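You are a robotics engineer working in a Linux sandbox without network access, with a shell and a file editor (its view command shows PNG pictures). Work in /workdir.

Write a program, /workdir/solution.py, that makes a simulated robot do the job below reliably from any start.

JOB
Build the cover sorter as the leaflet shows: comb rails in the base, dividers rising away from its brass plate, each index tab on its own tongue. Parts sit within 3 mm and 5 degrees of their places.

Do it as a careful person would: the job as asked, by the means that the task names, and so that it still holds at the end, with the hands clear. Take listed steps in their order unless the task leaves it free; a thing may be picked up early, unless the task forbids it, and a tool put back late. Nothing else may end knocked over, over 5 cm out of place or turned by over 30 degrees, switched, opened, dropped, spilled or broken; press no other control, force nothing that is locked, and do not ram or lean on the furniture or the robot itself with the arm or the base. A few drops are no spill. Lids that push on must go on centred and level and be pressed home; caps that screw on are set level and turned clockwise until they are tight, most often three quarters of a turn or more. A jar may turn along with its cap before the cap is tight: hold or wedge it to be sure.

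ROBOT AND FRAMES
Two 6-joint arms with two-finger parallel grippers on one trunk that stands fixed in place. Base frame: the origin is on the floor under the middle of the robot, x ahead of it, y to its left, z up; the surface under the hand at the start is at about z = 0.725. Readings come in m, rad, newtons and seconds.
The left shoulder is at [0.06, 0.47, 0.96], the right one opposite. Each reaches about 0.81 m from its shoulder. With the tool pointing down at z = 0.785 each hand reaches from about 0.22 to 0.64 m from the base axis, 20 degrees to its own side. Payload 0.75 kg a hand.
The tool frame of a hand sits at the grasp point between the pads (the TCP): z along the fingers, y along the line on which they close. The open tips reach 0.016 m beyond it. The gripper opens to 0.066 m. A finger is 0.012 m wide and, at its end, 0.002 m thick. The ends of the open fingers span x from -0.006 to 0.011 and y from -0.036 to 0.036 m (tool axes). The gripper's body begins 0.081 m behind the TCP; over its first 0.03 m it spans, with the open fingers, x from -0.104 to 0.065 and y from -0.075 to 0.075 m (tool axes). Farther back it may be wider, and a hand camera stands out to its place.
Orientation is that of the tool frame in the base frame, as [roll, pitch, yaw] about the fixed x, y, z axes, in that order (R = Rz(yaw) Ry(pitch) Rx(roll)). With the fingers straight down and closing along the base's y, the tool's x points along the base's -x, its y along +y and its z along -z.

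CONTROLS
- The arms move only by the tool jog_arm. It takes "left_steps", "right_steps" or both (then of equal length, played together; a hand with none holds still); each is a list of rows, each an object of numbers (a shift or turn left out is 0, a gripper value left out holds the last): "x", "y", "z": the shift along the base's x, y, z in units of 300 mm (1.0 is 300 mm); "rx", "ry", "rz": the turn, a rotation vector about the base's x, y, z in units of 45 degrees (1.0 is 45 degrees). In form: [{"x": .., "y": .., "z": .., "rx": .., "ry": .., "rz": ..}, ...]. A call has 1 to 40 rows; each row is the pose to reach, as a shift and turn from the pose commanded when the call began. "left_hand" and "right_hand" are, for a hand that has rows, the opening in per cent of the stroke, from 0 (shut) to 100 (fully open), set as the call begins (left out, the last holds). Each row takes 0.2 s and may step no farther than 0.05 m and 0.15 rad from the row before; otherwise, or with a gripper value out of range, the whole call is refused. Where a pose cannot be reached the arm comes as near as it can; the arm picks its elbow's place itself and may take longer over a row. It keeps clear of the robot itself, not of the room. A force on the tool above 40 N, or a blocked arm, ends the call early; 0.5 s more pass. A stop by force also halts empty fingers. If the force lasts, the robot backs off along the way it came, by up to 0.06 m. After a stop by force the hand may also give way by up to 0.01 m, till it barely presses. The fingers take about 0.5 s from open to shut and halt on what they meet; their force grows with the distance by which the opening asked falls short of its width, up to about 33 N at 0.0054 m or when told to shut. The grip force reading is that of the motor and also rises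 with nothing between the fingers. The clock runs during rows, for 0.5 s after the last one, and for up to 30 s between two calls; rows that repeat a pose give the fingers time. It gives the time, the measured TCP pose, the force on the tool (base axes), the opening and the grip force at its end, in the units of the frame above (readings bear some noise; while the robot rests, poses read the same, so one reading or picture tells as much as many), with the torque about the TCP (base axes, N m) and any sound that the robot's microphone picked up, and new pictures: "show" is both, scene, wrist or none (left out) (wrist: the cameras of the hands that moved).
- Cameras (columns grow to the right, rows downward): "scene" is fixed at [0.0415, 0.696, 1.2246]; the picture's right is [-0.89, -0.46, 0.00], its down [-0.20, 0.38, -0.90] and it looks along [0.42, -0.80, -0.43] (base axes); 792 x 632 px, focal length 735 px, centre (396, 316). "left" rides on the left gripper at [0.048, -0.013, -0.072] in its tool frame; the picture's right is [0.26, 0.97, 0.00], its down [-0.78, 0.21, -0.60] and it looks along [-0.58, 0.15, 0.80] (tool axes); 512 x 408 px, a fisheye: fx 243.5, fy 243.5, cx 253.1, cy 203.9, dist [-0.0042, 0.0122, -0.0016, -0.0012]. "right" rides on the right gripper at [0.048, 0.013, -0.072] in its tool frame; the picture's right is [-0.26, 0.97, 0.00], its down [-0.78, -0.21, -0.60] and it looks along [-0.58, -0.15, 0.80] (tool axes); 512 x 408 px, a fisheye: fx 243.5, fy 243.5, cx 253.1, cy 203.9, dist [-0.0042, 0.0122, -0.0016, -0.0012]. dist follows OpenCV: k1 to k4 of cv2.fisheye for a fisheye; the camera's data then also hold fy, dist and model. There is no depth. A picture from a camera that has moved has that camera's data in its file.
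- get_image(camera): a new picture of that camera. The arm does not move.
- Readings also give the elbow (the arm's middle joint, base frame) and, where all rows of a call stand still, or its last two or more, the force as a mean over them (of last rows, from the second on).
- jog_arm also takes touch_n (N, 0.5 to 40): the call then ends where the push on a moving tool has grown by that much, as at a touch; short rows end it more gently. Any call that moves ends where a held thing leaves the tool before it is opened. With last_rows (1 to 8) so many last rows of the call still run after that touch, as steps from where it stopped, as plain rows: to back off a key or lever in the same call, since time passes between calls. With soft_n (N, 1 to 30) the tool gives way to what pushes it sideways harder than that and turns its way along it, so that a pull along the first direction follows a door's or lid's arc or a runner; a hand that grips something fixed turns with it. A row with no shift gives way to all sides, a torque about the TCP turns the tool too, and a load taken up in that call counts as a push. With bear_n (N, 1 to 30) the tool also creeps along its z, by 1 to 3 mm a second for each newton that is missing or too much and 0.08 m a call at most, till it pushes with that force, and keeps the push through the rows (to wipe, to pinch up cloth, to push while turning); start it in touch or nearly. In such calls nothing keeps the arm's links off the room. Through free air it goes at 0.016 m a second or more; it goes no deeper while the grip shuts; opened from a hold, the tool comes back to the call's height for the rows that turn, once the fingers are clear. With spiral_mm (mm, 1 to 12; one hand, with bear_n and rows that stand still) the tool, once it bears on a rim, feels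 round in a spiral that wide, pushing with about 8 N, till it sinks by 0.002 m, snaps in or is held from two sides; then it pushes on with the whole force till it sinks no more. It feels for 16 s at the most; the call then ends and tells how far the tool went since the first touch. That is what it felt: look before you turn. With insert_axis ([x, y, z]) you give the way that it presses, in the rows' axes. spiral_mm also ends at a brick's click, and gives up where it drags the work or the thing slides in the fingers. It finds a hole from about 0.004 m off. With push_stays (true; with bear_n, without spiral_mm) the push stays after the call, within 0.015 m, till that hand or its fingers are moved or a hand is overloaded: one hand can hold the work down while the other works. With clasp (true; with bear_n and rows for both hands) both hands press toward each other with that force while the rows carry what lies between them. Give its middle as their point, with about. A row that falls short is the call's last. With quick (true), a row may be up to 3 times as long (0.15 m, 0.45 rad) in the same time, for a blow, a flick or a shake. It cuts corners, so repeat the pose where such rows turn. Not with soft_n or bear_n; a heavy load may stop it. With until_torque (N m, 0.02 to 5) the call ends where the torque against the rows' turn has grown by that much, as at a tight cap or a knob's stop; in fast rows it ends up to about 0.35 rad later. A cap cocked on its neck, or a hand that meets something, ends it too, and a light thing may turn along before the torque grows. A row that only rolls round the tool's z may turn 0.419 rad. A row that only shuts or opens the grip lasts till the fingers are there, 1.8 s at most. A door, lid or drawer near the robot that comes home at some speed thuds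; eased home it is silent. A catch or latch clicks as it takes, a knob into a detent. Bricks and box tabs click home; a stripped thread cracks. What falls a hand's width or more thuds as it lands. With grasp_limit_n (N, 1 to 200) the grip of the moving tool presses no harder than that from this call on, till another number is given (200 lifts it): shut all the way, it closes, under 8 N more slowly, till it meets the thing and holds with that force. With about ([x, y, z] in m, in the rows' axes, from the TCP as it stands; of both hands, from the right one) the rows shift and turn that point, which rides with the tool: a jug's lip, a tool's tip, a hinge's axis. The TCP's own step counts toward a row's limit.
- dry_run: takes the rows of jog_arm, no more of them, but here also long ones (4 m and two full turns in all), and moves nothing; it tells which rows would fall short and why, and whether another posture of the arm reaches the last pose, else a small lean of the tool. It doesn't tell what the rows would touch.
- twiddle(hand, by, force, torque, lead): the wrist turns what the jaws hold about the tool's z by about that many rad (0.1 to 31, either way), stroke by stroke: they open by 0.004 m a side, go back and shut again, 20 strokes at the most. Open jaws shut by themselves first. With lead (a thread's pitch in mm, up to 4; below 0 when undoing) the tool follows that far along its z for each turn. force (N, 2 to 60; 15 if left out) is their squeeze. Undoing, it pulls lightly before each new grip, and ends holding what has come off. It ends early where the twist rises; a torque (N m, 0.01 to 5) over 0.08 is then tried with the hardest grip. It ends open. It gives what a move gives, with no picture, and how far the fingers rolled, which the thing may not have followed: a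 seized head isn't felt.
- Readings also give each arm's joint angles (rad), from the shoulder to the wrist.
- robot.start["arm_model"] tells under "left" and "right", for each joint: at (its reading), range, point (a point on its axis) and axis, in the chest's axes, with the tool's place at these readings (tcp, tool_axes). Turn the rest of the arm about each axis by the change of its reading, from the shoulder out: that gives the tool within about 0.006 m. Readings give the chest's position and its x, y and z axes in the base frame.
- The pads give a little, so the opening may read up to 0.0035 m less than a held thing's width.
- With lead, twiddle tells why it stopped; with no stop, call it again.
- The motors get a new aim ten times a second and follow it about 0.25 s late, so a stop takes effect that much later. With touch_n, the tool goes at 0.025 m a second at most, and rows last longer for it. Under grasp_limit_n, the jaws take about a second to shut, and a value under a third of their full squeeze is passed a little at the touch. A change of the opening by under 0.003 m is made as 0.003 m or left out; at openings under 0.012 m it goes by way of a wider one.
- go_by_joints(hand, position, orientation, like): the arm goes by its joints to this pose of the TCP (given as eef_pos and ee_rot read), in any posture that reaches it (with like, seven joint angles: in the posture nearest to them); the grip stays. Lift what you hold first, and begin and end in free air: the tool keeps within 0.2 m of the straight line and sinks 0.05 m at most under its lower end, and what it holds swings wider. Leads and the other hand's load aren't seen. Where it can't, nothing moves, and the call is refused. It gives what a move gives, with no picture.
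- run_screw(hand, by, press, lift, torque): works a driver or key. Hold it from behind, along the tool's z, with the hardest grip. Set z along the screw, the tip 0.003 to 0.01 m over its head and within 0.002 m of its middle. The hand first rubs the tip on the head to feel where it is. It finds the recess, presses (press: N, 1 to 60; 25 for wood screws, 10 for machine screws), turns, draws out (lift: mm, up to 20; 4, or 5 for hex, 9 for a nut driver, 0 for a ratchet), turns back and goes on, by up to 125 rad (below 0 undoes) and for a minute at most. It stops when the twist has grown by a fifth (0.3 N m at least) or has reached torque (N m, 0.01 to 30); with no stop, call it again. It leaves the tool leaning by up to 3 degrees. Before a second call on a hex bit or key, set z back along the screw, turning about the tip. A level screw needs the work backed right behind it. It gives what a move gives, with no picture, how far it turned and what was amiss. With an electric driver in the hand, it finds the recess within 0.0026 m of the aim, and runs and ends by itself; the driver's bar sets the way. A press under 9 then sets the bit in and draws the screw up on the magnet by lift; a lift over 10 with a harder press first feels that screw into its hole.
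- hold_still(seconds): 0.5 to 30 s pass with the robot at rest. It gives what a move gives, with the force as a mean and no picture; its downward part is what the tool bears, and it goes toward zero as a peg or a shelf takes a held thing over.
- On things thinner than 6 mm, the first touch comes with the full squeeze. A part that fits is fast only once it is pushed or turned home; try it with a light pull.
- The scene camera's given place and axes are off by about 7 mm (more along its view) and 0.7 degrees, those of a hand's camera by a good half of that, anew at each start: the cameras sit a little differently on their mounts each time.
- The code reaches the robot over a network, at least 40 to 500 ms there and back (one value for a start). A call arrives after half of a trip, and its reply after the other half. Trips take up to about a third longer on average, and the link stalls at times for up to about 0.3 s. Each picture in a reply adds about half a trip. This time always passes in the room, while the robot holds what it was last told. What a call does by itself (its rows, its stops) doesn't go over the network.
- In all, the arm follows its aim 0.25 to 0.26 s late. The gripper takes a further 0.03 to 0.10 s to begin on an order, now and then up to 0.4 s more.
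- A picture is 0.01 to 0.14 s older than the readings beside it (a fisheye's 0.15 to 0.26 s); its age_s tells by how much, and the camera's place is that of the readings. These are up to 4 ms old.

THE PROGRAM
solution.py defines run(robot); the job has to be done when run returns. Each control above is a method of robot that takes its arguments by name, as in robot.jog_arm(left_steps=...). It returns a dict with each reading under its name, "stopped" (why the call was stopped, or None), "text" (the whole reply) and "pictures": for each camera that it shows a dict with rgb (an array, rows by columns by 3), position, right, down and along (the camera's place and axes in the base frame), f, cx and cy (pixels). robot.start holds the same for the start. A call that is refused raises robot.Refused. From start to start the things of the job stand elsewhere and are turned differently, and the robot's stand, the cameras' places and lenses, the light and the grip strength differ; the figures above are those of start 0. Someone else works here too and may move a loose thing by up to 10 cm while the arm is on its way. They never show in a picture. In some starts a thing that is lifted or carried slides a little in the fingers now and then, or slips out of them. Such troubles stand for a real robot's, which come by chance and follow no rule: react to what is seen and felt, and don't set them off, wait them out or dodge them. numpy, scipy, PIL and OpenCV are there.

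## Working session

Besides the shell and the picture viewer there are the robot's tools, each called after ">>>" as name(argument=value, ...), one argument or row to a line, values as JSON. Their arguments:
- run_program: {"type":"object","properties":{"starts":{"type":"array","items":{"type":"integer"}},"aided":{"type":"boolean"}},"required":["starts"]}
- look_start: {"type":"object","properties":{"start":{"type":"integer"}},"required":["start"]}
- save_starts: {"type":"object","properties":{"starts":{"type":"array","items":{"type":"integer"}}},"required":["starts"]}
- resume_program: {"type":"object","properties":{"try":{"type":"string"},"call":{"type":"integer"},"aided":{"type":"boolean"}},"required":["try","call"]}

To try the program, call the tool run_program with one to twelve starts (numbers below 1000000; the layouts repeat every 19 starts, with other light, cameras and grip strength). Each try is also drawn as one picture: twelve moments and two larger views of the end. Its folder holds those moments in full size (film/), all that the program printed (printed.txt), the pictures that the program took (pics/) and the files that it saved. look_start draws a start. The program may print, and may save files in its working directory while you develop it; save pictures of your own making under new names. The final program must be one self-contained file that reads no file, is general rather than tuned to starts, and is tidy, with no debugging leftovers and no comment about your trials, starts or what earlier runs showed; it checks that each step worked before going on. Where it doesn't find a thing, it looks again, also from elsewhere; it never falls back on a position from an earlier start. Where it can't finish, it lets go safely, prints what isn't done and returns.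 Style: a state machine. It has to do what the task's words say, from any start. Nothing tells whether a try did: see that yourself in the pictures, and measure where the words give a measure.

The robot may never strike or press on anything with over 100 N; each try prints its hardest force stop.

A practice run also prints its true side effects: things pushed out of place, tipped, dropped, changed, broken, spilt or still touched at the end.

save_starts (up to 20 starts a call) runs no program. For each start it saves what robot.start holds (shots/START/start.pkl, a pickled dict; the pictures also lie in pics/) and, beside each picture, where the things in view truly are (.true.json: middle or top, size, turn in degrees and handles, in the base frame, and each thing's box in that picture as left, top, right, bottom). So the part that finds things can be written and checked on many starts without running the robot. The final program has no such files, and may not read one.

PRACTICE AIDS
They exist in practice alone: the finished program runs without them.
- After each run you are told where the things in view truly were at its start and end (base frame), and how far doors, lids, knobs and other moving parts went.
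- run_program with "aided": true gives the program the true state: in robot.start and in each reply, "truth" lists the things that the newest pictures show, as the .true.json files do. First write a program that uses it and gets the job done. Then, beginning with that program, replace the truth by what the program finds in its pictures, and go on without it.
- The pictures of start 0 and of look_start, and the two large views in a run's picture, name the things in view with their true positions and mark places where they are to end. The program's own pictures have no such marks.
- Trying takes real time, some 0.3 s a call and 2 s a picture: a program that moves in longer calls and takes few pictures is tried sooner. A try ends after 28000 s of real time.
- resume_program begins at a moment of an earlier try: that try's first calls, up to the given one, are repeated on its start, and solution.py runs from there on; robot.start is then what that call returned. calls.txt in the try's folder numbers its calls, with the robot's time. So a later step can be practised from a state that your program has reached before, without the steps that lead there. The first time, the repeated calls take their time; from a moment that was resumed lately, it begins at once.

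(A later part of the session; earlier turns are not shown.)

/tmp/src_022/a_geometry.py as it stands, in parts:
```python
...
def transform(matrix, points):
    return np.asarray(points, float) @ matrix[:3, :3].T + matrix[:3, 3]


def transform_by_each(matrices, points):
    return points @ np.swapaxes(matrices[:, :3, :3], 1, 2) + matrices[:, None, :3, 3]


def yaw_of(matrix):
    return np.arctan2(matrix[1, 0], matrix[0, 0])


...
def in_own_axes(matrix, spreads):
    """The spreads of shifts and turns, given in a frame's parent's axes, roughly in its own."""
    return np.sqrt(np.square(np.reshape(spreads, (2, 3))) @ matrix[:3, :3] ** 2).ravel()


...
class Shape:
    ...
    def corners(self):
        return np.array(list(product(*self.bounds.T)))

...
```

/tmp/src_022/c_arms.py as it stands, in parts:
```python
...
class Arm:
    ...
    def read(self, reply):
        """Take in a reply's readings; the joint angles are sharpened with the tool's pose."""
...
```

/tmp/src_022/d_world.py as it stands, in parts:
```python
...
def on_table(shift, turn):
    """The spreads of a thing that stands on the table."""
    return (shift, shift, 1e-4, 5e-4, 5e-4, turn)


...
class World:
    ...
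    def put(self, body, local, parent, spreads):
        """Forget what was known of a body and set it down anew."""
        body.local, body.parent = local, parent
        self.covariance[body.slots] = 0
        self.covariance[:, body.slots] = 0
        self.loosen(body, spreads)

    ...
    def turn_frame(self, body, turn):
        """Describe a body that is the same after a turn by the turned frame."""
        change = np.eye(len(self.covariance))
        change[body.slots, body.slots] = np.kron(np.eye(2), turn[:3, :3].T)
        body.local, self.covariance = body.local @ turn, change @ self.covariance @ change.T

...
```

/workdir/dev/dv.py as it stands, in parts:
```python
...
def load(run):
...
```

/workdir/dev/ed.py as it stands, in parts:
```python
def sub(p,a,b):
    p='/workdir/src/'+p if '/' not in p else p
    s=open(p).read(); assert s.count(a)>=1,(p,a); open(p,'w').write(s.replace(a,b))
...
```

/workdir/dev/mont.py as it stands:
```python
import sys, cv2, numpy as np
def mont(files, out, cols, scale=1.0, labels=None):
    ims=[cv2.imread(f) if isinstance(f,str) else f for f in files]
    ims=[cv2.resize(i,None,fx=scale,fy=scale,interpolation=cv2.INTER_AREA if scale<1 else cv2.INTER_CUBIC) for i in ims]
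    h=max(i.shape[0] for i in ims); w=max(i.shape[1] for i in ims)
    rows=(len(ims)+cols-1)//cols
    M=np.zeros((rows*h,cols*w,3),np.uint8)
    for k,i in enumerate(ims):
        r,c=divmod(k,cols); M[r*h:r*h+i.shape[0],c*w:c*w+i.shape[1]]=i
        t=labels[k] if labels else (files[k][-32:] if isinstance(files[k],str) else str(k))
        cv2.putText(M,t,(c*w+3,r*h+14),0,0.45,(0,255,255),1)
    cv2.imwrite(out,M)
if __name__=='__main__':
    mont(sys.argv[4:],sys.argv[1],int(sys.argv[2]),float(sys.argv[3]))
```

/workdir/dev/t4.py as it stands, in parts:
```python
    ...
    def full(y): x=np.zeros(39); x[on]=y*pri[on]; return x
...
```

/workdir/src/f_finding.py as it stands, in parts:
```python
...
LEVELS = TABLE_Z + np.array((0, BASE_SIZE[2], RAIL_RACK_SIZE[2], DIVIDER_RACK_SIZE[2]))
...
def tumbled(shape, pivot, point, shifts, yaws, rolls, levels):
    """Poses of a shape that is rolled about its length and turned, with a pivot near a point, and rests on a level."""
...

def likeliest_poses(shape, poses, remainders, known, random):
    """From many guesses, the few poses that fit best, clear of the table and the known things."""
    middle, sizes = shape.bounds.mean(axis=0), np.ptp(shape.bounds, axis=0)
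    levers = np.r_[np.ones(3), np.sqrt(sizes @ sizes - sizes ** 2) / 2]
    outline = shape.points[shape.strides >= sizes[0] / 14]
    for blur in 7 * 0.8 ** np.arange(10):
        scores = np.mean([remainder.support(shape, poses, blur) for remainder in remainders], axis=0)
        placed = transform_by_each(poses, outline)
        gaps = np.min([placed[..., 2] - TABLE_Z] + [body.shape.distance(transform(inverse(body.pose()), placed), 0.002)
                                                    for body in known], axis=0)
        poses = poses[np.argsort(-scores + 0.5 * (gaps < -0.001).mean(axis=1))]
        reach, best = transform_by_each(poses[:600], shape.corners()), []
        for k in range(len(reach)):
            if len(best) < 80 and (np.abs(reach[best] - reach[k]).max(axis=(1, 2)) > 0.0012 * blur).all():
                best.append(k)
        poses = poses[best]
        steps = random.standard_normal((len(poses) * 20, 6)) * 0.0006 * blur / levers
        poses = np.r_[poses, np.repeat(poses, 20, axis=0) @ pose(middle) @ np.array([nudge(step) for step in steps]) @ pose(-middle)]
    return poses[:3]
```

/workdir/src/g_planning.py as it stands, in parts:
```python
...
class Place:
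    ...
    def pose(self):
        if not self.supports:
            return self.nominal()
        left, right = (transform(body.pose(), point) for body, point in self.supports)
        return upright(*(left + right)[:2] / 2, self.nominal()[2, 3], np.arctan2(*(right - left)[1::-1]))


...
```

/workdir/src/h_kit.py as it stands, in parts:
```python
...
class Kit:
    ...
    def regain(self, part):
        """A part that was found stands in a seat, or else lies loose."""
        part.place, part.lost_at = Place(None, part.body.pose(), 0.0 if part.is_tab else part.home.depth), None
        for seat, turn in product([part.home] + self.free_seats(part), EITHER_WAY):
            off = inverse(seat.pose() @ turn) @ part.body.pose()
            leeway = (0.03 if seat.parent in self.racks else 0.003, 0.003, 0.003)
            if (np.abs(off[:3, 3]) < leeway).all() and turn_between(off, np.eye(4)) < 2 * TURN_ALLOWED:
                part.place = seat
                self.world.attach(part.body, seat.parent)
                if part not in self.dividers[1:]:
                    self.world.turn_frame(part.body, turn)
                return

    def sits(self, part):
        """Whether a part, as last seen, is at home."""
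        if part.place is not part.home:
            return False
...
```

```bash
cd /workdir; cat src/d_world.py | sed -n 1,377p
```

```text
# --------------------------------------------------------------------------------------
# The world: one Kalman filter over the arms' errors and the poses of all things
# --------------------------------------------------------------------------------------
OFFSET_SPREAD = (0.025, 0.018, 0.02, 0.055, 0.035, 0.045)
SAG_SPREAD = (1e-6, 0.0015, 0.001, 0.012, 0.02, 1e-6)
PLAY_SPREAD = np.array((0.0012, 0.0015, 0.0012, 0.003, 0.003, 0.002))
READING_SPREAD = 0.0004
MOUNT_SPREAD = (0.0035, 0.0035, 0.0045, 0.004, 0.004, 0.004)
TRIPOD_SPREAD = (0.005, 0.005, 0.009, 0.009, 0.009, 0.009)
FEWEST_POINTS = 9


def on_table(shift, turn):
    """The spreads of a thing that stands on the table."""
    return (shift, shift, 1e-4, 5e-4, 5e-4, turn)


class Body:
    """A frame that rides on a parent (a hand, another body or the room), maybe with a shape."""

    def __init__(self, name, shape, local, parent, slots):
        self.name, self.shape, self.local, self.parent, self.slots = name, shape, local, parent, slots
        self.present = False

    def pose(self):
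        return self.local if self.parent is None else self.parent.pose() @ self.local

    def twists(self, size):
        """How each entry of the filter's state moves this body."""
        twists = np.zeros((6, size)) if self.parent is None else self.parent.twists(size)
        twists[:, self.slots] += frame_twists(self.pose())
        return twists

    def shift(self, change):
        self.local = self.local @ nudge(change[self.slots])

    def corners(self):
        return transform(self.pose(), self.shape.corners())

    def root(self):
        return self.parent.root() if isinstance(self.parent, Body) else self

    def rides_on(self, frame):
        return self is frame or isinstance(self.parent, Body) and self.parent.rides_on(frame)


class Hand:
    """Where a tool truly is: the arm's readings plus each joint's offset, sag and play."""

    def __init__(self, arm, slots):
        self.arm, self.name, self.slots = arm, arm.name, slots
        self.local = np.zeros(18)
        self.camera = self.fingers = self.drive = None
        self.take_reading()

    def take_reading(self):
        self.joints = self.arm.joints
        self.loads = self.arm.loads(self.joints)
        self._chain = (None, None)

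    def error(self, joints=None):
        """True minus read joint angles, here or at other joint angles."""
        loads = self.loads if joints is None else self.arm.loads(joints)
        return self.local[:6] + self.local[6:12] * loads + self.local[12:]

    def joints_for(self, tools):
        """The readings at which the tool truly has these poses."""
        joints = self.arm.solve(tools)
        return joints - self.error(joints - self.error())

    def poses_at(self, joints):
        return self.arm.forward(joints + self.error(joints))

    def chain(self):
        if self._chain[0] is not self.local:
            self._chain = (self.local, self.arm.chain(self.joints + self.error()))
        return self._chain[1]

    def pose(self):
        return self.chain()[0]

    def pieces(self):
        """Convex pieces that cover the hand and its arm, in the room."""
        tool, _, points = self.chain()
        boxes = [np.array(list(product(*box.T))) for box in HAND_BOXES]
        cube = np.array(list(product((-0.04, 0.04), repeat=3)))
        return ([transform(tool, piece) for piece in finger_pieces(self.arm.opening) + boxes]
                + [np.r_[a + cube, b + cube] for a, b in zip(points[1:3], points[2:4])])

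    def twists(self, size):
        _, axes, points = self.chain()
        joint_twists = np.r_[np.cross(points, axes).T, axes.T]
        twists = np.zeros((6, size))
        twists[:, self.slots] = np.hstack([joint_twists, joint_twists * self.loads, joint_twists])
        return twists

    def shift(self, change):
        self.local = self.local + change[self.slots]


class Sighting:
    """The edge points of some bodies that a camera ought to see, and where in the picture."""

    def __init__(self, picture, camera, bodies, hiders, spacing=3.0):
        self.picture, self.camera, self.bodies = picture, camera, bodies
        eye = camera.pose()
        found = [np.zeros((0, 7))]
        for number, body in enumerate(bodies):
            shape, place = body.shape, body.pose()
            seen_from = inverse(eye) @ place
            to_eye = inverse(seen_from)[:3, 3] - shape.points
            chosen = np.flatnonzero(((to_eye * shape.normals_a).sum(axis=1) > 0) | ((to_eye * shape.normals_b).sum(axis=1) > 0))
            pixels = picture.project(transform(seen_from, shape.points[chosen]))
            further = picture.project(transform(seen_from, shape.points[chosen] + 1e-4 * shape.directions[chosen]))
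            apart = np.linalg.norm(further - pixels, axis=1) / 1e-4 * shape.strides[chosen]
            chosen = chosen[(apart >= spacing) & (picture.lookup(picture.usable, pixels) > 0)]
            found.append(np.c_[transform(place, shape.points[chosen]), shape.directions[chosen] @ place[:3, :3].T,
                               np.full(len(chosen), number)])
        found = np.concatenate(found)
        for hider in hiders:
            into = inverse(hider.pose())
            found = found[~hider.shape.hides(transform(into, eye[:3, 3]), transform(into, found[:, :3]))]
        self.owner = found[:, 6].astype(int)
        self.agreement = np.zeros(len(found))
        self.local = np.zeros((len(found), 3))
        self.local_directions = np.zeros((len(found), 3))
        for number, body in enumerate(bodies):
            mine, place = self.owner == number, body.pose()
            self.local[mine] = transform(inverse(place), found[mine, :3])
            self.local_directions[mine] = found[mine, 3:6] @ place[:3, :3]
        self.refresh()

    def refresh(self):
        """Project the points anew, and find how world twists move their pixels."""
        points, directions = np.zeros_like(self.local), np.zeros_like(self.local)
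        for number, body in enumerate(self.bodies):
            mine, place = self.owner == number, body.pose()
            points[mine] = transform(place, self.local[mine])
            directions[mine] = self.local_directions[mine] @ place[:3, :3].T
        into = inverse(self.camera.pose())
        self.pixels = self.picture.project(transform(into, points))
        slopes = np.stack([self.picture.project(transform(into, points + 1e-5 * axis)) - self.pixels
                           for axis in np.eye(3)], axis=2) / 1e-5
        tangents = np.einsum("nij,nj->ni", slopes, directions)
        self.normals = tangents[:, ::-1] * (-1, 1) / (np.linalg.norm(tangents, axis=1, keepdims=True) + 1e-9)
        self.flow = np.concatenate([slopes, np.cross(points[:, None], slopes)], axis=2)

    def measure(self, reach, size):
        """How far off each point's edge is found, how clear it is, and how the filter's state moves the point."""
        self.refresh()
        wrenches, eye = np.einsum("ni,nij->nj", self.normals, self.flow), self.camera.twists(size)
        jacobian = np.zeros((len(wrenches), size))
        for number, body in enumerate(self.bodies):
            jacobian[self.owner == number] = wrenches[self.owner == number] @ (body.twists(size) - eye)
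        return *self.picture.find_edges(self.pixels, self.normals, reach), jacobian

    def crowded(self):
        """Points with another edge so close beside them that the two blur into one."""
        crowded = np.zeros(len(self.pixels), bool)
        if len(self.pixels) > 1:
            a, b = cKDTree(self.pixels).query_pairs(3.6, output_type="ndarray").T
            beside = np.abs(((self.pixels[a] - self.pixels[b]) * self.normals[a]).sum(axis=1))
            parallel = np.abs((self.normals[a] * self.normals[b]).sum(axis=1)) > 0.9
            close = parallel & (beside > 0.3) & (beside < 2.4)
            crowded[a[close]] = crowded[b[close]] = True
        return crowded


class World:
    def __init__(self, arms):
        self.covariance = np.zeros((0, 0))
        self.frames = []
        self.random = np.random.default_rng(0)
        self.hands = {}
        for name, arm in arms.items():
            hand = Hand(arm, self._allot(np.r_[OFFSET_SPREAD, SAG_SPREAD, PLAY_SPREAD]))
            self.frames.append(hand)
            self.hands[name] = hand
            self.impose(hand, None, arm.forward(arm.joints), (0.004, 0.004, 0.005, 1, 1, 1))

    def _allot(self, spreads):
        size = len(self.covariance)
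        self.covariance = np.pad(self.covariance, (0, len(spreads)))
        self.covariance[size:, size:] = np.diag(np.square(spreads))
        return slice(size, size + len(spreads))

    def add(self, name, shape, local, parent, spreads):
        body = Body(name, shape, local, parent, self._allot(spreads))
        self.frames.append(body)
        return body

    def solids(self):
        return [frame for frame in self.frames if isinstance(frame, Body) and frame.present and frame.root().present]

    def twists(self, frame):
        return frame.twists(len(self.covariance))

    def loosen(self, body, spreads):
        """The body may have moved by about this much, in its own axes."""
        self.covariance[body.slots, body.slots] += np.diag(np.square(spreads))

    def put(self, body, local, parent, spreads):
        """Forget what was known of a body and set it down anew."""
        body.local, body.parent = local, parent
        self.covariance[body.slots] = 0
        self.covariance[:, body.slots] = 0
        self.loosen(body, spreads)

    def attach(self, body, parent):
        """From now on the body rides on another parent; it stays where it is."""
        place, moved_by = body.pose(), self.twists(body)
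        if parent is not None:
            moved_by -= self.twists(parent)
        change = np.eye(len(self.covariance))
        change[body.slots] = np.linalg.solve(frame_twists(place), moved_by)
        self.covariance = change @ self.covariance @ change.T
        body.local, body.parent = place if parent is None else inverse(parent.pose()) @ place, parent

    def turn_frame(self, body, turn):
        """Describe a body that is the same after a turn by the turned frame."""
        change = np.eye(len(self.covariance))
        change[body.slots, body.slots] = np.kron(np.eye(2), turn[:3, :3].T)
        body.local, self.covariance = body.local @ turn, change @ self.covariance @ change.T

    def _own_moves(self, frame, relative_to):
        moved_by = self.twists(frame) - (0 if relative_to is None else self.twists(relative_to))
        return np.linalg.solve(frame_twists(frame.pose()), moved_by)

    def spread(self, frame, relative_to=None):
        """How well a frame's pose is known, in its own axes."""
        moved_by = self._own_moves(frame, relative_to)
        return np.sqrt(np.diag(moved_by @ self.covariance @ moved_by.T))

    def impose(self, frame, relative_to, local, spreads):
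        """Learn that a frame has this pose relative to another one (or the room), within these spreads."""
        off = inverse(frame.pose()) @ (local if relative_to is None else relative_to.pose() @ local)
        moved_by = self._own_moves(frame, relative_to)
        shared = moved_by @ self.covariance
        gain = np.linalg.solve(shared @ moved_by.T + np.diag(np.square(spreads)), shared).T
        self.restore(self.snapshot(), gain @ np.r_[off[:3, 3], rotation_vector(off)])
        self.covariance -= gain @ shared

    def take_readings(self):
        """A joint's play is partly forgotten as the arm moves."""
        for hand in self.hands.values():
            kept = np.exp(-np.abs(hand.arm.joints - hand.joints).max() / 0.3)
            play = slice(hand.slots.stop - 6, hand.slots.stop)
            hand.local = hand.local * np.r_[np.ones(12), np.full(6, kept)]
            self.covariance[play] *= kept
            self.covariance[:, play] *= kept
            self.covariance[play, play] += np.diag((1 - kept ** 2) * PLAY_SPREAD ** 2)
            hand.take_reading()

    def snapshot(self):
        return [frame.local for frame in self.frames], self.covariance.copy()

    def restore(self, snapshot, change=None):
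        """Go back to a snapshot, and then on by a change of the state."""
        for frame, local in zip(self.frames, snapshot[0]):
            frame.local = local
            if change is not None:
                frame.shift(change)
        self.covariance = snapshot[1].copy()

    def _sight(self, views, bodies):
        sightings = [Sighting(picture, camera, bodies, self.solids()) for picture, camera in views]
        return [sighting for sighting in sightings if len(sighting.pixels) >= FEWEST_POINTS]

    def _search(self, sightings):
        """The change of the state, within what is unknown, that lays the edges of one rigid piece on the pictures'."""
        moved_by = np.vstack([self.twists(sighting.bodies[0]) - self.twists(sighting.camera) for sighting in sightings])
        values, vectors = np.linalg.eigh(moved_by @ self.covariance @ moved_by.T)
        spreads = np.sqrt(np.maximum(values, 1e-16))
        picks = [self.random.permutation(len(sighting.pixels))[:130] for sighting in sightings]
        flows = [sighting.flow[some] @ root
                 for sighting, some, root in zip(sightings, picks, np.split(vectors * spreads, len(sightings)))]
        stacked = np.concatenate(flows)
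        _, sizes, directions = np.linalg.svd(stacked.reshape(-1, len(values)) / np.sqrt(len(stacked)), full_matrices=False)
        sizes, directions = sizes[:6], directions[:6]
        if sizes[0] < 0.6:
            return np.zeros(len(self.covariance))
        guesses = np.r_[np.zeros((1, 6)), 1.3 * self.random.standard_normal((int(min(3000, 60 + 25 * sizes[0] ** 2)), 6))]
        blur = max(1.0, sizes[0] / 4)
        while True:
            distance = np.hstack([
                sighting.picture.edge_distance(sighting.pixels[some] + np.tensordot(guesses @ directions, flow, (1, 2)),
                                               sighting.normals[some]) for sighting, some, flow in zip(sightings, picks, flows)])
            score = np.exp(-0.5 * (distance / blur) ** 2).mean(axis=1) - 0.006 * (guesses ** 2).sum(axis=1)
            guesses = guesses[np.argsort(-score)[:max(6, len(guesses) // 25)]]
            if blur < 0.8:
                break
            steps = self.random.standard_normal((len(guesses) * 20, 6)) * np.minimum(0.7, 0.7 * blur / sizes)
            guesses = np.r_[guesses, np.repeat(guesses, 20, axis=0) + steps]
            blur *= 0.75
        return self.covariance @ moved_by.T @ (vectors / spreads) @ (guesses[0] @ directions)

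    def _refine(self, sightings, prior, change, reaches):
        """Gauss-Newton on the edges, from a change of the prior. Returns the final change; the world is left there."""
        trust = np.concatenate([np.where(sighting.crowded(), 0.1, 1.0) / sighting.picture.spread ** 2 for sighting in sightings])
        prior_information = np.linalg.inv(prior[1])
        for reach in reaches:
            self.restore(prior, change)
            offset, clarity, jacobian = (np.concatenate(column) for column in
                                         zip(*[sighting.measure(reach, len(change)) for sighting in sightings]))
            step = np.zeros(len(change))
            for scale in (0.6 * reach, 0.4 * reach):
                weight = trust * clarity / (1 + ((offset - jacobian @ step) / scale) ** 2) ** 2
                information = prior_information + jacobian.T @ (weight[:, None] * jacobian)
                step = np.linalg.solve(information, jacobian.T @ (weight * offset) - prior_information @ change)
            change = change + step
        self.restore(prior, change)
        covariance = np.linalg.inv(information)
        self.covariance = (covariance + covariance.T) / 2
        agreement = (np.abs(offset - jacobian @ step) < 1.0) * np.minimum(1, 2 * clarity)
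        for sighting, part in zip(sightings, np.split(agreement, np.cumsum([len(sighting.pixels) for sighting in sightings]))):
            sighting.agreement = part
        return change

    def _fit(self, views, piece):
        """Fit some bodies as one piece. Returns the change of the state and the sightings."""
        prior, change = self.snapshot(), np.zeros(len(self.covariance))
        sightings = self._sight(views, piece)
        if sightings:
            change = self._search(sightings)
            self.restore(prior, change)
            sightings = self._sight(views, piece)
        return self._refine(sightings, prior, change, (3, 2, 2)) if sightings else change, sightings

    def _likeliest_fit(self, views, piece, frame, spreads):
        """Fit a piece as it stands and as if a frame had moved; that is believed only on clear evidence."""
        prior, best = self.snapshot(), None
        for scale in (0, 1, 2.5)[:1 if spreads is None else 3]:
            self.restore(prior)
            slack = np.zeros(6) if spreads is None else scale * np.array(spreads)
            self.loosen(frame, slack)
            change, sightings = self._fit(views, piece)
            evidence = sum((sighting.agreement - 0.4).sum() for sighting in sightings)
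            doubt = 5 + 0.04 * min(400, sum(len(sighting.pixels) for sighting in sightings))
            if best is None or evidence > best[0] + doubt:
                best = (evidence, change, sightings, slack, self.snapshot())
        self.restore(best[-1])
        return best[1:4]

    def observe(self, views, bodies, doubts=None, least=0.5):
        """Fit the bodies, one after the other and then together, to some pictures, and learn from that.

        A view is a picture and its camera. Doubts tell how far some frames may have moved unnoticed;
        such a frame is fitted in one piece with all that rides on it (a camera, with all that it sees).
        Returns for each body the share of its edges that were found in the best view, and the number of points there.
        """
        for hand in self.hands.values():
            play = slice(hand.slots.stop - 6, hand.slots.stop)
            self.covariance[play, play] += np.eye(6) * READING_SPREAD ** 2
        doubts, before, total = doubts or {}, self.snapshot(), np.zeros(len(self.covariance))
        pieces = {frame: [body for body in self.solids() if frame.shape is None or body.rides_on(frame)] for frame in doubts}
        order = sorted({*bodies, *doubts}, key=lambda frame: (
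            0 if frame not in doubts else -1 if len(pieces[frame]) > 1 else 1, frame.slots.start))
        report, matched = {}, {picture: [] for picture, _ in views}
        for frame in order:
            prior = self.snapshot()
            change, sightings, slack = self._likeliest_fit(views, pieces.get(frame, [frame]), frame, doubts.get(frame))
            fits = [(sighting.agreement.sum() / (len(sighting.pixels) + 2), len(sighting.pixels)) for sighting in sightings]
            report[frame] = max(fits, default=(0.0, 0))
            if report[frame][0] < least:
                self.restore(prior)
                continue
            total += change
            before[1][frame.slots, frame.slots] += np.diag(slack ** 2)
            for sighting, (share, _) in zip(sightings, fits):
                if share >= least and frame.shape is not None:
                    matched[sighting.picture].append(frame)
        sightings = [sighting for view in views for sighting in self._sight([view], matched[view[0]]) if len(order) > 1]
        if sightings:
            self._refine(sightings, before, total, (2, 2))
        return report
```

```bash
cd /workdir; cat > /tmp/p2.py <<'E'
exec(open('/workdir/dev/ed.py').read())
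sub('f_finding.py','''def likeliest_poses(''','''def resting_pose(shape, place):
    """The pose at which a shape rests squarely on a level, if it is very near one."""
    middle, (rolls, levels) = shape.bounds.mean(axis=0), np.transpose(list(product(np.arange(4) * np.pi / 2, LEVELS)))
    poses = tumbled(shape, middle, transform(place, middle), np.zeros(3), np.full(len(rolls), yaw_of(place)), rolls, levels)
    offs = np.abs(transform_by_each(poses, shape.corners()) - transform(place, shape.corners())).max(axis=(1, 2))
    return poses[offs.argmin()] if offs.min() < 0.005 else None


def likeliest_poses(''')
sub('h_kit.py','''                    self.world.turn_frame(part.body, turn)
                return
''','''                    self.world.turn_frame(part.body, turn)
                return
        place = resting_pose(part.body.shape, part.body.pose())
        if place is not None:
            self.world.put(part.body, place, None, in_own_axes(place, on_table(0.001, 0.02)))
''')
E
python /tmp/p2.py; grep -n "does not sit" -B32 runs/022_start14/trace.txt | grep -v "   fit" | cut -c1-170 | head -50; echo; grep -v "   fit" runs/022_start15/trace.txt | tail -32 | cut -c1-170
```

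```text
761-727 1729    steady [0.0 0.0 -3.0] got [1.5 -0.2 0.3 0.3] rot [-3.4 -5.7 0.9]
762-727 1729 SEAT -> RELEASE 
764-731 1736 RELEASE -> SITE 
765-731 1736 SITE -> CHOOSE 
766-731 1736 CHOOSE -> APPROACH red tab left grip [-3.5 0.0 23.0][ 0.  0. -1.] cost 0.0 home True goal [325.2 -26.2 811.8] -85
769-738 1754 APPROACH -> GRASP tool off [0.8 0.5 0.1] [-2.5 3.9 1.9] w 26.3
770-739 1755 GRASP -> LIFT tool off [1.3 0.0 0.0] [-0.0 7.8 -0.0] w 11.2
772-741 1759 LIFT -> CARRY tool off [1.4 -0.0 -0.1] [0.3 11.2 -0.6] w 11.2
775-746 1778    look ->  [-1.6 -1.1 30.9 30.9] yaw -4.7 sd [0.6 0.2 0.6 4.1 7.3 3.7] ERR[0.8 -0.0 0.3]
776-746 1778 CARRY -> SEAT tool off [1.5 -0.1 -0.3] [0.5 11.2 -0.9] w 11.2
777-747 1781    bring  [0.0 0.0 18.0] got [1.2 0.5 17.6 17.6] rot [-3.1 -4.5 -1.0]
778-748 1782    bring  [0.0 0.0 18.0] got [0.1 0.7 16.9 16.9] rot [-2.1 0.3 -1.2]
780-749 1783    look ->  [0.1 0.8 16.8 16.8] yaw -1.5 sd [0.5 0.1 0.6 3.7 7.0 3.6] ERR[0.5 -0.0 -0.7]
781-750 1786    bring  [0.0 0.0 13.0] got [-0.6 0.5 12.4 12.4] rot [4.4 1.2 -3.2]
782-751 1787    bring  [0.0 0.0 13.0] got [0.0 -1.5 12.4 12.4] rot [-4.0 -2.0 2.0]
783-752 1788    bring  [0.0 0.0 13.0] got [-0.4 -0.2 12.3 12.3] rot [0.6 1.1 0.7]
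784-753 1790    steady [0.0 0.0 8.3] got [-0.5 0.3 7.0 7.0] rot [1.8 -0.4 0.3]
785-754 1792    steady [0.0 0.0 4.3] got [-0.9 0.1 2.1 2.1] rot [-1.2 5.9 0.3]
786-755 1793    steady [0.0 0.0 3.0] got [-0.1 -0.2 2.4 2.4] rot [-3.0 2.5 0.6]
787-756 1794    steady [0.0 0.0 -1.6] got [-0.2 0.3 -0.7 -0.7] rot [3.9 -1.9 -3.0]
788-757 1796    steady [0.0 0.0 -2.0] got [0.1 -0.5 -0.9 -0.9] rot [-1.6 1.8 2.6]
790-758 1797    look ->  [-0.1 -0.0 -1.0 -1.0] yaw 3.2 sd [0.5 0.1 0.6 3.6 6.8 3.5] ERR[0.5 -0.7 -0.4]
791-758 1797 SEAT -> RELEASE 
793:762 1805 RELEASE TROUBLE Trouble('the red tab does not sit right')

894 1748 LIFT -> CARRY tool off [0.0 -0.1 0.9] [0.3 -2.9 0.0] w 31.0
896 1758    look ->  [0.6 -0.8 20.7 20.7] yaw 0.2 sd [0.6 0.7 0.4 11.2 4.4 4.4] ERR[0.9 -2.5 1.0]
896 1758 CARRY -> SEAT tool off [0.9 -0.2 -0.7] [0.6 -23.5 -0.2] w 31.0
897 1760    bring  [-0.0 0.0 5.0] got [-0.7 0.1 5.0 5.0] rot [-3.0 -4.6 1.9]
898 1761    steady [-0.0 0.0 2.0] got [1.2 0.1 1.5 1.5] rot [1.9 -0.1 -4.7]
899 1762    steady [-0.0 0.0 -1.0] got [-1.1 -0.5 0.5 0.5] rot [-1.7 -0.5 2.2]
900 1763    steady [-0.0 0.0 -3.0] got [-1.7 -0.6 0.4 0.4] rot [-5.7 -2.5 3.9]
900 1763 SEAT -> RELEASE 
904 1769 RELEASE -> SITE 
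904 1769 SITE -> CHOOSE 
904 1769 CHOOSE -> APPROACH yellow tab left grip [5.7 -0.0 21.0][-0.42  0.   -0.91] cost 1.3 home True goal [422.2 -74.4 834.3] 93
909 1784 APPROACH -> GRASP tool off [-0.4 -0.6 -0.8] [-2.1 1.1 -0.4] w 26.1
910 1785 GRASP -> LIFT tool off [-0.5 -0.0 -0.7] [0.0 1.2 -0.0] w 11.0
912 1788 LIFT -> CARRY tool off [-0.5 -0.1 -0.5] [-0.0 1.6 -0.4] w 11.0
916 1799    look ->  [-0.3 -2.1 30.0 30.0] yaw -1.5 sd [0.3 0.1 0.4 3.4 9.4 3.5] ERR[-0.5 -0.4 0.6]
916 1799 CARRY -> SEAT tool off [-0.6 -0.0 -0.2] [0.2 3.2 0.0] w 11.3
917 1801    bring  [-0.0 0.0 18.0] got [-0.3 0.7 16.0 16.0] rot [-3.6 -1.6 -3.1]
918 1802    bring  [-0.0 0.0 18.0] got [0.3 -0.1 16.9 16.9] rot [-0.2 5.1 0.8]
919 1803    look ->  [0.3 -0.4 17.0 17.0] yaw 1.3 sd [0.3 0.1 0.4 3.4 10.1 3.4] ERR[-0.2 0.1 0.6]
920 1806    bring  [-0.0 0.0 13.0] got [-1.7 -0.8 11.9 11.9] rot [-2.2 -3.3 3.6]
921 1807    bring  [-0.0 0.0 13.0] got [-0.1 0.2 11.3 11.3] rot [0.2 -1.3 -2.7]
922 1808    steady [-0.0 0.0 7.3] got [-0.5 0.5 7.3 7.3] rot [0.6 0.3 -1.3]
923 1809    steady [-0.0 -0.0 3.3] got [-0.7 0.9 1.7 1.7] rot [5.8 -4.6 -1.1]
924 1810    steady [-0.0 0.0 3.0] got [-0.9 0.4 0.6 0.6] rot [0.3 -1.8 -0.7]
925 1812    steady [-0.0 0.0 -2.0] got [0.7 -0.6 -0.2 -0.2] rot [-2.6 1.7 -0.7]
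926 1812    look ->  [0.8 -0.3 -0.4 -0.4] yaw -0.8 sd [0.3 0.1 0.3 3.2 10.9 3.4] ERR[-0.7 -0.8 0.2]
926 1812 SEAT -> RELEASE 
930 1819 RELEASE -> SITE rest [0.5 0.3 0.0] [-17.4 7.0 -2.4] ERR[0.5 0.3 0.7]
930 1819 SITE -> CHOOSE 
930 1819 CHOOSE -> INSPECT 
935 1836 INSPECT -> FINISH 
936 1841 FINISH -> DONE 
```

```bash
cd /workdir; cat dev/judge.py; cat > /tmp/x2.py <<'E'
exec(open('/workdir/dev/dv.py').read())
L=load('022_start14')
for n in range(756,766):
    e=L[n]; T=e[2].get('truth') or []
    print(n,e[0],{k:(len(v) if isinstance(v,list) else v) for k,v in e[1].items() if 'steps' in k or 'hand' in k or k=='show'},e[2].get('left_grip_width'))
    for t in T:
        if 'red' in t['name']: print('    ',{k:v for k,v in t.items() if k in('name','centre','size','yaw','tilt','foot_top_z','turn')})
ims=[]
for n in (758,762):
    P=L[n][2].get('pictures') or {}
    print(n,list(P))
    if 'left' in P: ims.append(cv2.resize(P['left']['rgb'][...,::-1].copy(),None,fx=1.5,fy=1.5))
cv2.imwrite('/tmp/a.png',np.hstack(ims))
E
python /tmp/x2.py; sed -n 790,812p runs/022_start14/trace.txt | cut -c1-250; python dev/judge.py runs/022_start15 runs/022_start14 runs/022_start16
```

```text
# final truth (last sightings in an aided log) against the nominal places on the true base
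exec(open('/workdir/dev/dv.py').read())
def judge(things):
    base=[t for t in things if 'base' in t['name']][0]; out=[]; worst=0
    def nominal(B):
        N={('rail',s):(transform(B,(s*GROOVE_X,0,.036))) for s in(-1,1)}
        for k in range(7):
            H=DIVIDER_HEIGHTS[k]+(TONGUE_HEIGHT if k else 0); N['divider',k]=transform(B,(0,(k-3)*SLOT_PITCH,.02+H/2))
            if k: N[TAB_COLOURS[k],k]=transform(B,(TONGUE_X[k],(k-3)*SLOT_PITCH,.02+DIVIDER_HEIGHTS[k]+.013))
        return N
    best=None
    for dy in np.radians(np.linspace(-.6,.6,13)):
        B=upright(*base['centre'][:2],TABLE_Z,np.radians(base['yaw'])+dy); rows=[]
        for (key,k),p in nominal(B).items():
            C=[t for t in things if key in t['name']]
            if not C: rows.append((99,key,k,0)); continue
            t=min(C,key=lambda t:np.linalg.norm(t['centre']-p)); rows.append((1000*np.linalg.norm(t['centre']-p),key,k,t.get('tilt',0)))
        s=sum(min(r[0],5)**2 for r in rows)
        if best is None or s<best[0]: best=(s,rows)
    rows=best[1]
    return ('OK ' if max(r[0] for r in rows)<3 else 'BAD ')+' '.join('%s%d:%.1f/%d'%(r[1][:3],r[2],r[0],r[3]) for r in sorted(rows,reverse=True)[:3])+' maxtilt %d'%max(r[3] for r in rows)
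if __name__=='__main__':
  for run in sys.argv[1:]:
    L=load(run.split('/')[-1]); T={}
    for e in L[-12:]:
        for t in e[2].get('truth') or []:
            T[(t['name'],round(t['size'][2]*100),tuple(np.round(np.array(t['centre'])*50)) if 'rail' in t['name'] else 0)]=t
    print(run,judge(list(T.values())) if T else 'no truth'); del L
756 jog_arm {'left_steps': 4} 0.0112
     {'name': 'red index tab', 'centre': [0.323, -0.029, 0.825], 'size': [0.032, 0.012, 0.026], 'yaw': -86.0, 'tilt': 1, 'foot_top_z': [0.812, 0.838]}
757 jog_arm {'left_steps': 2} 0.0112
     {'name': 'red index tab', 'centre': [0.322, -0.029, 0.825], 'size': [0.032, 0.012, 0.026], 'yaw': -86.0, 'tilt': 1, 'foot_top_z': [0.812, 0.838]}
758 jog_arm {'left_steps': 1, 'show': 'both'} 0.0112
     {'name': 'red index tab', 'centre': [0.323, -0.029, 0.825], 'size': [0.032, 0.012, 0.026], 'yaw': -86.0, 'tilt': 1, 'foot_top_z': [0.812, 0.838]}
759 jog_arm {'left_steps': 2} 0.0112
     {'name': 'red index tab', 'centre': [0.323, -0.029, 0.825], 'size': [0.032, 0.012, 0.026], 'yaw': -86.0, 'tilt': 1, 'foot_top_z': [0.812, 0.838]}
760 jog_arm {'left_steps': 4, 'left_hand': 30.3030303030303} 0.0203
     {'name': 'red index tab', 'centre': [0.322, -0.029, 0.825], 'size': [0.032, 0.012, 0.026], 'yaw': -86.0, 'tilt': 1, 'foot_top_z': [0.812, 0.838]}
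761 jog_arm {'left_steps': 10} 0.0203
     {'name': 'red index tab', 'centre': [0.322, -0.029, 0.825], 'size': [0.032, 0.012, 0.026], 'yaw': -86.0, 'tilt': 1, 'foot_top_z': [0.812, 0.838]}
762 jog_arm {'left_steps': 1, 'show': 'both'} 0.0203
     {'name': 'red index tab', 'centre': [0.322, -0.029, 0.825], 'size': [0.032, 0.012, 0.026], 'yaw': -86.0, 'tilt': 1, 'foot_top_z': [0.812, 0.838]}
763 jog_arm {'left_steps': 4, 'left_hand': 42.878787878787875} 0.0281
     {'name': 'red index tab', 'centre': [0.322, -0.029, 0.825], 'size': [0.032, 0.012, 0.026], 'yaw': -86.0, 'tilt': 1, 'foot_top_z': [0.812, 0.838]}
764 jog_arm {'left_steps': 3} 0.0281
     {'name': 'red index tab', 'centre': [0.322, -0.029, 0.825], 'size': [0.032, 0.012, 0.026], 'yaw': -86.0, 'tilt': 1, 'foot_top_z': [0.812, 0.838]}
765 jog_arm {'left_steps': 25, 'left_hand': 100.0} 0.066
     {'name': 'red index tab', 'centre': [0.322, -0.029, 0.825], 'size': [0.032, 0.012, 0.026], 'yaw': -86.0, 'tilt': 1, 'foot_top_z': [0.812, 0.838]}
758 ['scene', 'left']
762 ['scene', 'left']
758 1797    look ->  [-0.1 -0.0 -1.0 -1.0] yaw 3.2 sd [0.5 0.1 0.6 3.6 6.8 3.5] ERR[0.5 -0.7 -0.4]
758 1797 SEAT -> RELEASE 
762 1805       fit base:97/47+s68/103 railR:94/38+s98/144 rail:90/49+s99/67 d1:97/99 d2:100/89+s96/27 d3:98/119+s98/66 d4:99/127+s95/81 d5:95/105+s94/75 d6:100/69+s97/85 d7:94/18+s98/91 orange:s100/39 yellow:s94/39 green:s94/17 blue:s100/14 purple:s9
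762 1805 RELEASE TROUBLE Trouble('the red tab does not sit right')
764 1810 RECOVER -> SURVEY 
781 1852       fit base:95/37 rail:93/32 rail:87/31 d1:100/128 d2:97/112 d3:99/128 d4:98/130 d5:97/93 d6:100/83 d7:100/71 red:75/33 green:93/29 blue:100/34 purple:90/33
781 1852       fit base:82/128 rail:86/31 rail:91/36 d1:96/98 d2:97/87 d3:96/99 d4:94/78 d5:88/41 d6:92/42 d7:93/50 red:70/34
781 1852       fit base:85/100 rail:89/38 rail:95/23 d1:98/79 d2:95/74 d3:97/87 d4:96/76 d5:99/34 d6:100/21 red:87/33 green:90/22 blue:95/21
781 1852       fit base:62/53 rail:99/11 rail:83/25 d3:84/45 d4:95/83 d5:97/67 d6:95/75 d7:95/71 green:83/24 blue:100/28 purple:93/33
781 1852       fit base:82/80 rail:75/45 d1:56/25 d2:65/26 d3:78/19 d4:92/14 d5:72/11 d6:70/10 d7:77/9
781 1852       fit 
781 1852       fit base:100/18 rail:91/12 d6:95/30 d7:90/53
781 1852       fit 
781 1852       fit railR:91/92
781 1852       fit railR:97/68
781 1852       fit railR:98/78
781 1852       fit railR:96/83
781 1852       fit railR:91/23
781 1852       fit 
781 1852       fit 
781 1852       fit 
781 1852       fit drack:77/135
781 1852       fit drack:89/103
runs/022_start15 OK yel3:2.1/2 blu5:1.5/0 pur6:1.4/0 maxtilt 2
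runs/022_start14 OK pur6:1.2/0 div2:1.2/0 yel3:1.1/0 maxtilt 0
runs/022_start16 OK div3:1.1/0 red1:0.9/1 rai-1:0.8/0 maxtilt 1
```

```bash
cd /workdir; grep "^762 1805       fit" runs/022_start14/trace.txt; sed -n 812,860p runs/022_start14/trace.txt | grep -v "   fit" | cut -c1-200
```

```text
762 1805       fit base:97/47+s68/103 railR:94/38+s98/144 rail:90/49+s99/67 d1:97/99 d2:100/89+s96/27 d3:98/119+s98/66 d4:99/127+s95/81 d5:95/105+s94/75 d6:100/69+s97/85 d7:94/18+s98/91 orange:s100/39 yellow:s94/39 green:s94/17 blue:s100/14 purple:s92/13 red!:92/69
782 1852 SURVEY -> SEARCH base [385.8 -90.7 724.5] -85.3
782 1852 SEARCH -> SITE 
782 1852 SITE -> CHOOSE 
782 1852 CHOOSE -> APPROACH orange tab left grip [-2.4 0.0 23.5][-0.17  0.   -0.98] cost 0.4 home True goal [355.0 -51.2 823.1] 95
788 1877 APPROACH -> GRASP tool off [-0.6 0.5 -1.0] [-3.2 -4.7 1.6] w 26.0
789 1879 GRASP -> LIFT tool off [0.2 0.0 -1.2] [-0.1 -0.3 0.0] w 11.2
791 1882 LIFT -> CARRY tool off [-0.3 -0.1 -1.1] [-0.3 -5.3 -0.1] w 11.2
795 1895    look ->  [0.6 0.2 29.6 29.6] yaw 0.9 sd [0.3 0.1 0.3 3.5 5.5 3.4] ERR[-1.2 0.0 0.1]
795 1895 CARRY -> SEAT tool off [-0.3 -0.1 -1.0] [-0.6 -14.5 0.0] w 11.2
796 1898    bring  [0.0 0.0 18.0] got [0.5 -1.0 16.7 16.7] rot [-1.1 0.5 1.3]
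797 1899    bring  [0.0 0.0 18.0] got [-1.1 -0.7 22.5 22.5] rot [0.7 5.5 0.0]
798 1900    bring  [0.0 0.0 18.0] got [0.6 -0.8 18.4 18.4] rot [-4.2 -1.5 -0.1]
799 1902    look ->  [0.2 -0.7 18.2 18.2] yaw -0.4 sd [0.3 0.1 0.3 3.5 5.3 3.4] ERR[-1.3 0.3 -0.3]
800 1904    bring  [0.0 0.0 13.0] got [0.5 0.4 11.1 11.1] rot [-0.5 -8.7 -1.1]
801 1906    steady [0.0 0.0 7.1] got [0.4 2.0 2.2 2.2] rot [3.7 -2.1 -4.0]
802 1908    steady [0.0 0.0 3.1] got [-1.2 -1.8 6.0 6.0] rot [-3.8 6.6 1.7]
803 1909    steady [0.0 0.0 3.0] got [-0.2 -0.6 2.7 2.7] rot [-1.3 -0.8 0.8]
804 1911    steady [0.0 0.0 -1.3] got [0.4 -0.7 -0.7 -0.7] rot [-2.5 -0.9 1.1]
805 1912    steady [0.0 0.0 -2.0] got [-0.2 0.2 -0.8 -0.8] rot [3.0 3.5 -4.9]
806 1913    look ->  [-0.7 -0.2 -0.7 -0.7] yaw -3.7 sd [0.4 0.1 0.3 3.5 5.8 3.3] ERR[-1.3 -0.0 -0.1]
806 1913 SEAT -> RELEASE 
810 1922 RELEASE -> SITE rest [-0.1 0.1 -0.0] [-9.3 4.1 6.9] ERR[0.5 -0.1 0.5]
810 1922 SITE -> CHOOSE 
810 1922 CHOOSE -> APPROACH yellow tab left grip [-5.3 0.0 21.4][ 0.34  0.   -0.94] cost 0.7 home True goal [384.8 -76.5 834.3] -85
```

View /tmp/a.png

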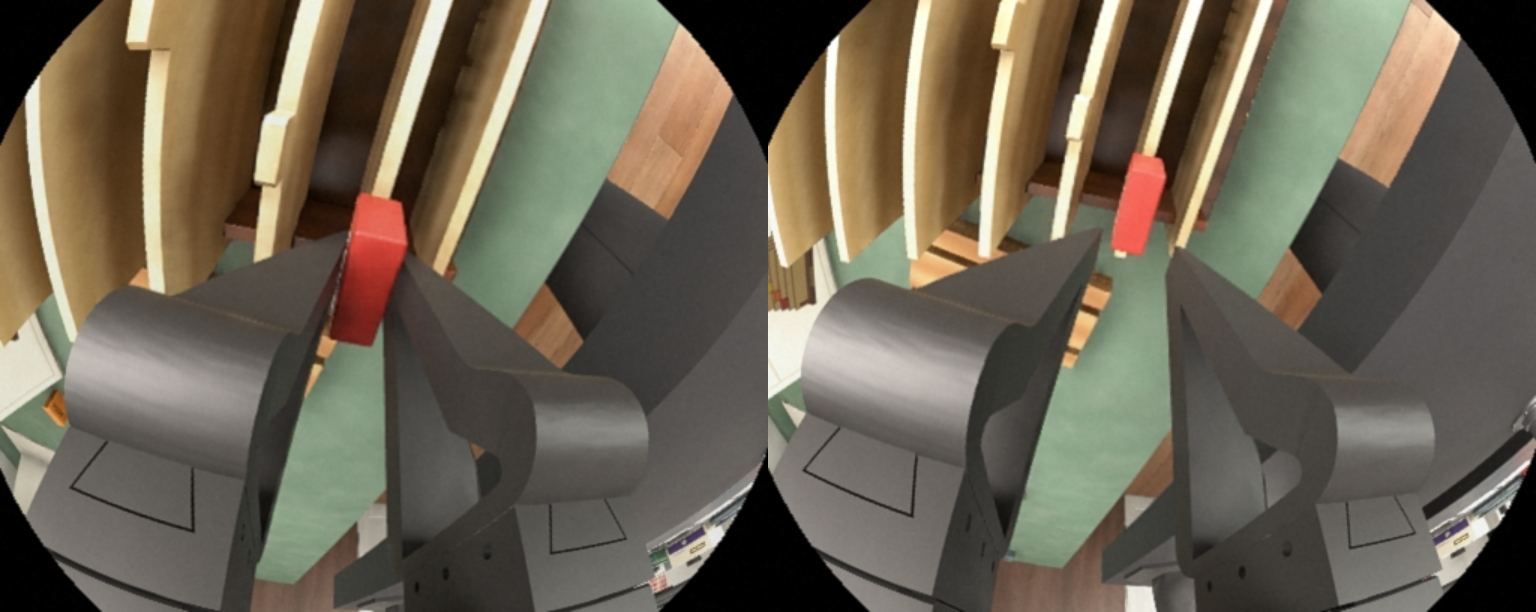

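```bash
cd /workdir; cat dev/slips.py; ls runs | tr '\n' ' '; echo; grep -l "left the tool\|slipped" runs/*/trace.txt runs/*/printed.txt 2>/dev/null | tr '\n' ' '
```

```text
# per hold: truth centre of the held thing in the (read) tool frame at each picture; prints jumps
exec(open("/workdir/dev/dv.py").read())
from scipy.spatial.transform import Rotation as Ro
for d in sys.argv[2:]:
    L=load(d.split("/")[-1]); last={}; out=[]; holds=0
    for n,(a,k,r) in enumerate(L):
        if 'refused' in r: continue
        for h in('left','right'):
            if r[h+'_grip_force']<15 or r[h+'_grip_width']<0.002:
                if h in last and r[h+'_grip_width']<0.002: out.append(f'{n} {h} EMPTY t={r["clock"]:.0f}')
                last.pop(h,None); continue
            if not r.get('pictures') or not r.get('truth'): continue
            p=np.array(r[h+'_eef_pos']); R=Ro.from_euler('xyz',r[h+'_ee_rot']).as_matrix()
            w=r[h+'_grip_width']; kind='divider' if w<0.0047 else 'rail' if w<0.007 else 'tab' if (w<0.0122 or w>0.025) else None
            if kind is None: continue
            c=[t for t in r['truth'] if kind in t['name'] and 'rack' not in t['name']]
            if not c: continue
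            t=min(c,key=lambda t:abs(((np.array(t['centre'])-p)@R)[1])*3+np.linalg.norm(np.array(t['centre'])-p))
            v=(np.array(t['centre'])-p)@R*1000
            if np.linalg.norm(v)>120: continue
            if h not in last: holds+=1
            elif abs(v-last[h])[[0,2]].max()>float(sys.argv[1]): out.append(f'{n} {h} {t["name"]} d={np.round(v-last[h],1)} tilt {t["tilt"]} t={r["clock"]:.0f}')
            last[h]=v
    print(d,'holds',holds); print('\n'.join('   '+o for o in out))
002_start1 003_start0 004_start0 005_start0 006_start0 007_start0 007_start5 008_start1 008_start10 008_start11 008_start13 008_start14 008_start16 008_start17 008_start18 008_start3 008_start5 008_start7 008_start9 009_start0 010_start0 011_start1 011_start4 011_start6 011_start7 012_start0 013_start1 013_start10 013_start11 013_start3 013_start4 013_start9 014_start19 014_start20 014_start21 014_start22 014_start24 014_start25 014_start26 014_start27 014_start28 014_start29 014_start31 014_start32 019_start21 019_start26 019_start34 019_start37 019_start44 019_start54 019_start59 019_start71 019_start72 019_start75 019_start85 019_start93 020_start21 020_start26 020_start29 020_start44 020_start65 020_start70 021_start33 021_start35 021_start36 021_start53 021_start56 022_start14 022_start15 022_start16 022_start44 
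runs/014_start24/trace.txt runs/014_start31/trace.txt runs/022_start14/trace.txt runs/022_start15/trace.txt runs/022_start16/trace.txt runs/022_start44/trace.txt runs/014_start24/printed.txt runs/014_start31/printed.txt runs/022_start14/printed.txt runs/022_start15/printed.txt runs/022_start16/printed.txt runs/022_start44/printed.txt 
```

```bash
cd /workdir; for r in 014_start24 014_start31; do echo == $r; grep -v "   fit" runs/$r/trace.txt | grep -B6 -A3 "slipped" | cut -c1-170 | head -24; done; python dev/slips.py 2.5 runs/014_start24 runs/014_start31 runs/020_start21 runs/020_start26 runs/020_start65 runs/020_start70 runs/020_start29 2>&1 | cut -c1-150 | head -60
```

```text
== 014_start24
572 1324 SEAT -> RELEASE 
576 1332 RELEASE -> CHOOSE rest [-0.3 -0.3 -0.3] [8.3 -4.0 13.0] ERR[1.6 0.4 0.2]
576 1332 CHOOSE -> APPROACH purple tab left grip 173 cost 3.0 home False goal [380.7 67.2 823.3] 93
581 1351 APPROACH -> GRASP tool off [-0.1 -0.7 -0.1] [1.6 1.3 -0.2] w 46.2
582 1353 GRASP -> LIFT tool off [0.6 -0.0 -0.2] [-0.0 5.5 -0.0] w 31.0
584 1356 LIFT -> CARRY tool off [0.6 -0.3 -1.9] [-1.5 -24.5 1.3] w 31.0
585 1360 CARRY TROUBLE Trouble('the purple tab has slipped out of the fingers')
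587 1363 RECOVER -> SURVEY 
606 1405 SURVEY -> CHOOSE base [411.0 26.3 725.3] -86.9
606 1405 CHOOSE -> APPROACH purple tab left grip 173 cost 2.9 home False goal [380.6 67.0 823.3] 93
== 014_start31
389 918    look ->  [0.1 -0.8 -0.0 0.4] yaw 2.0 sd [0.8 0.1 0.5 1.8 7.5 1.6] ERR[0.9 -0.2 0.7]
389 918 SEAT -> RELEASE 
393 927 RELEASE -> CHOOSE rest [-0.1 -0.5 0.1] [1.5 0.0 -0.2] ERR[0.4 -0.3 0.6]
393 927 CHOOSE -> APPROACH divider 1 right grip 143 cost 1.0 home True goal [294.8 87.3 744.9] -95
399 944 APPROACH -> GRASP tool off [-0.2 -0.4 0.0] [3.0 1.0 1.5] w 19.1
400 946 GRASP -> LIFT tool off [-0.4 -0.0 -0.0] [0.1 -1.0 0.0] w 3.9
401 948 LIFT TROUBLE Trouble('the divider 1 has slipped out of the fingers')
403 951 RECOVER -> SURVEY 
423 1002 SURVEY -> CHOOSE base [378.7 80.6 725.0] -94.5
423 1002 CHOOSE -> APPROACH divider 1 right grip 143 cost 1.0 home True goal [294.6 87.4 744.9] -95
Traceback (most recent call last):
  File "/workdir/dev/slips.py", line 9, in <module>
    if r[h+'_grip_force']<15 or r[h+'_grip_width']<0.002:
       ~^^^^^^^^^^^^^^^^^
KeyError: 'left_grip_force'
```

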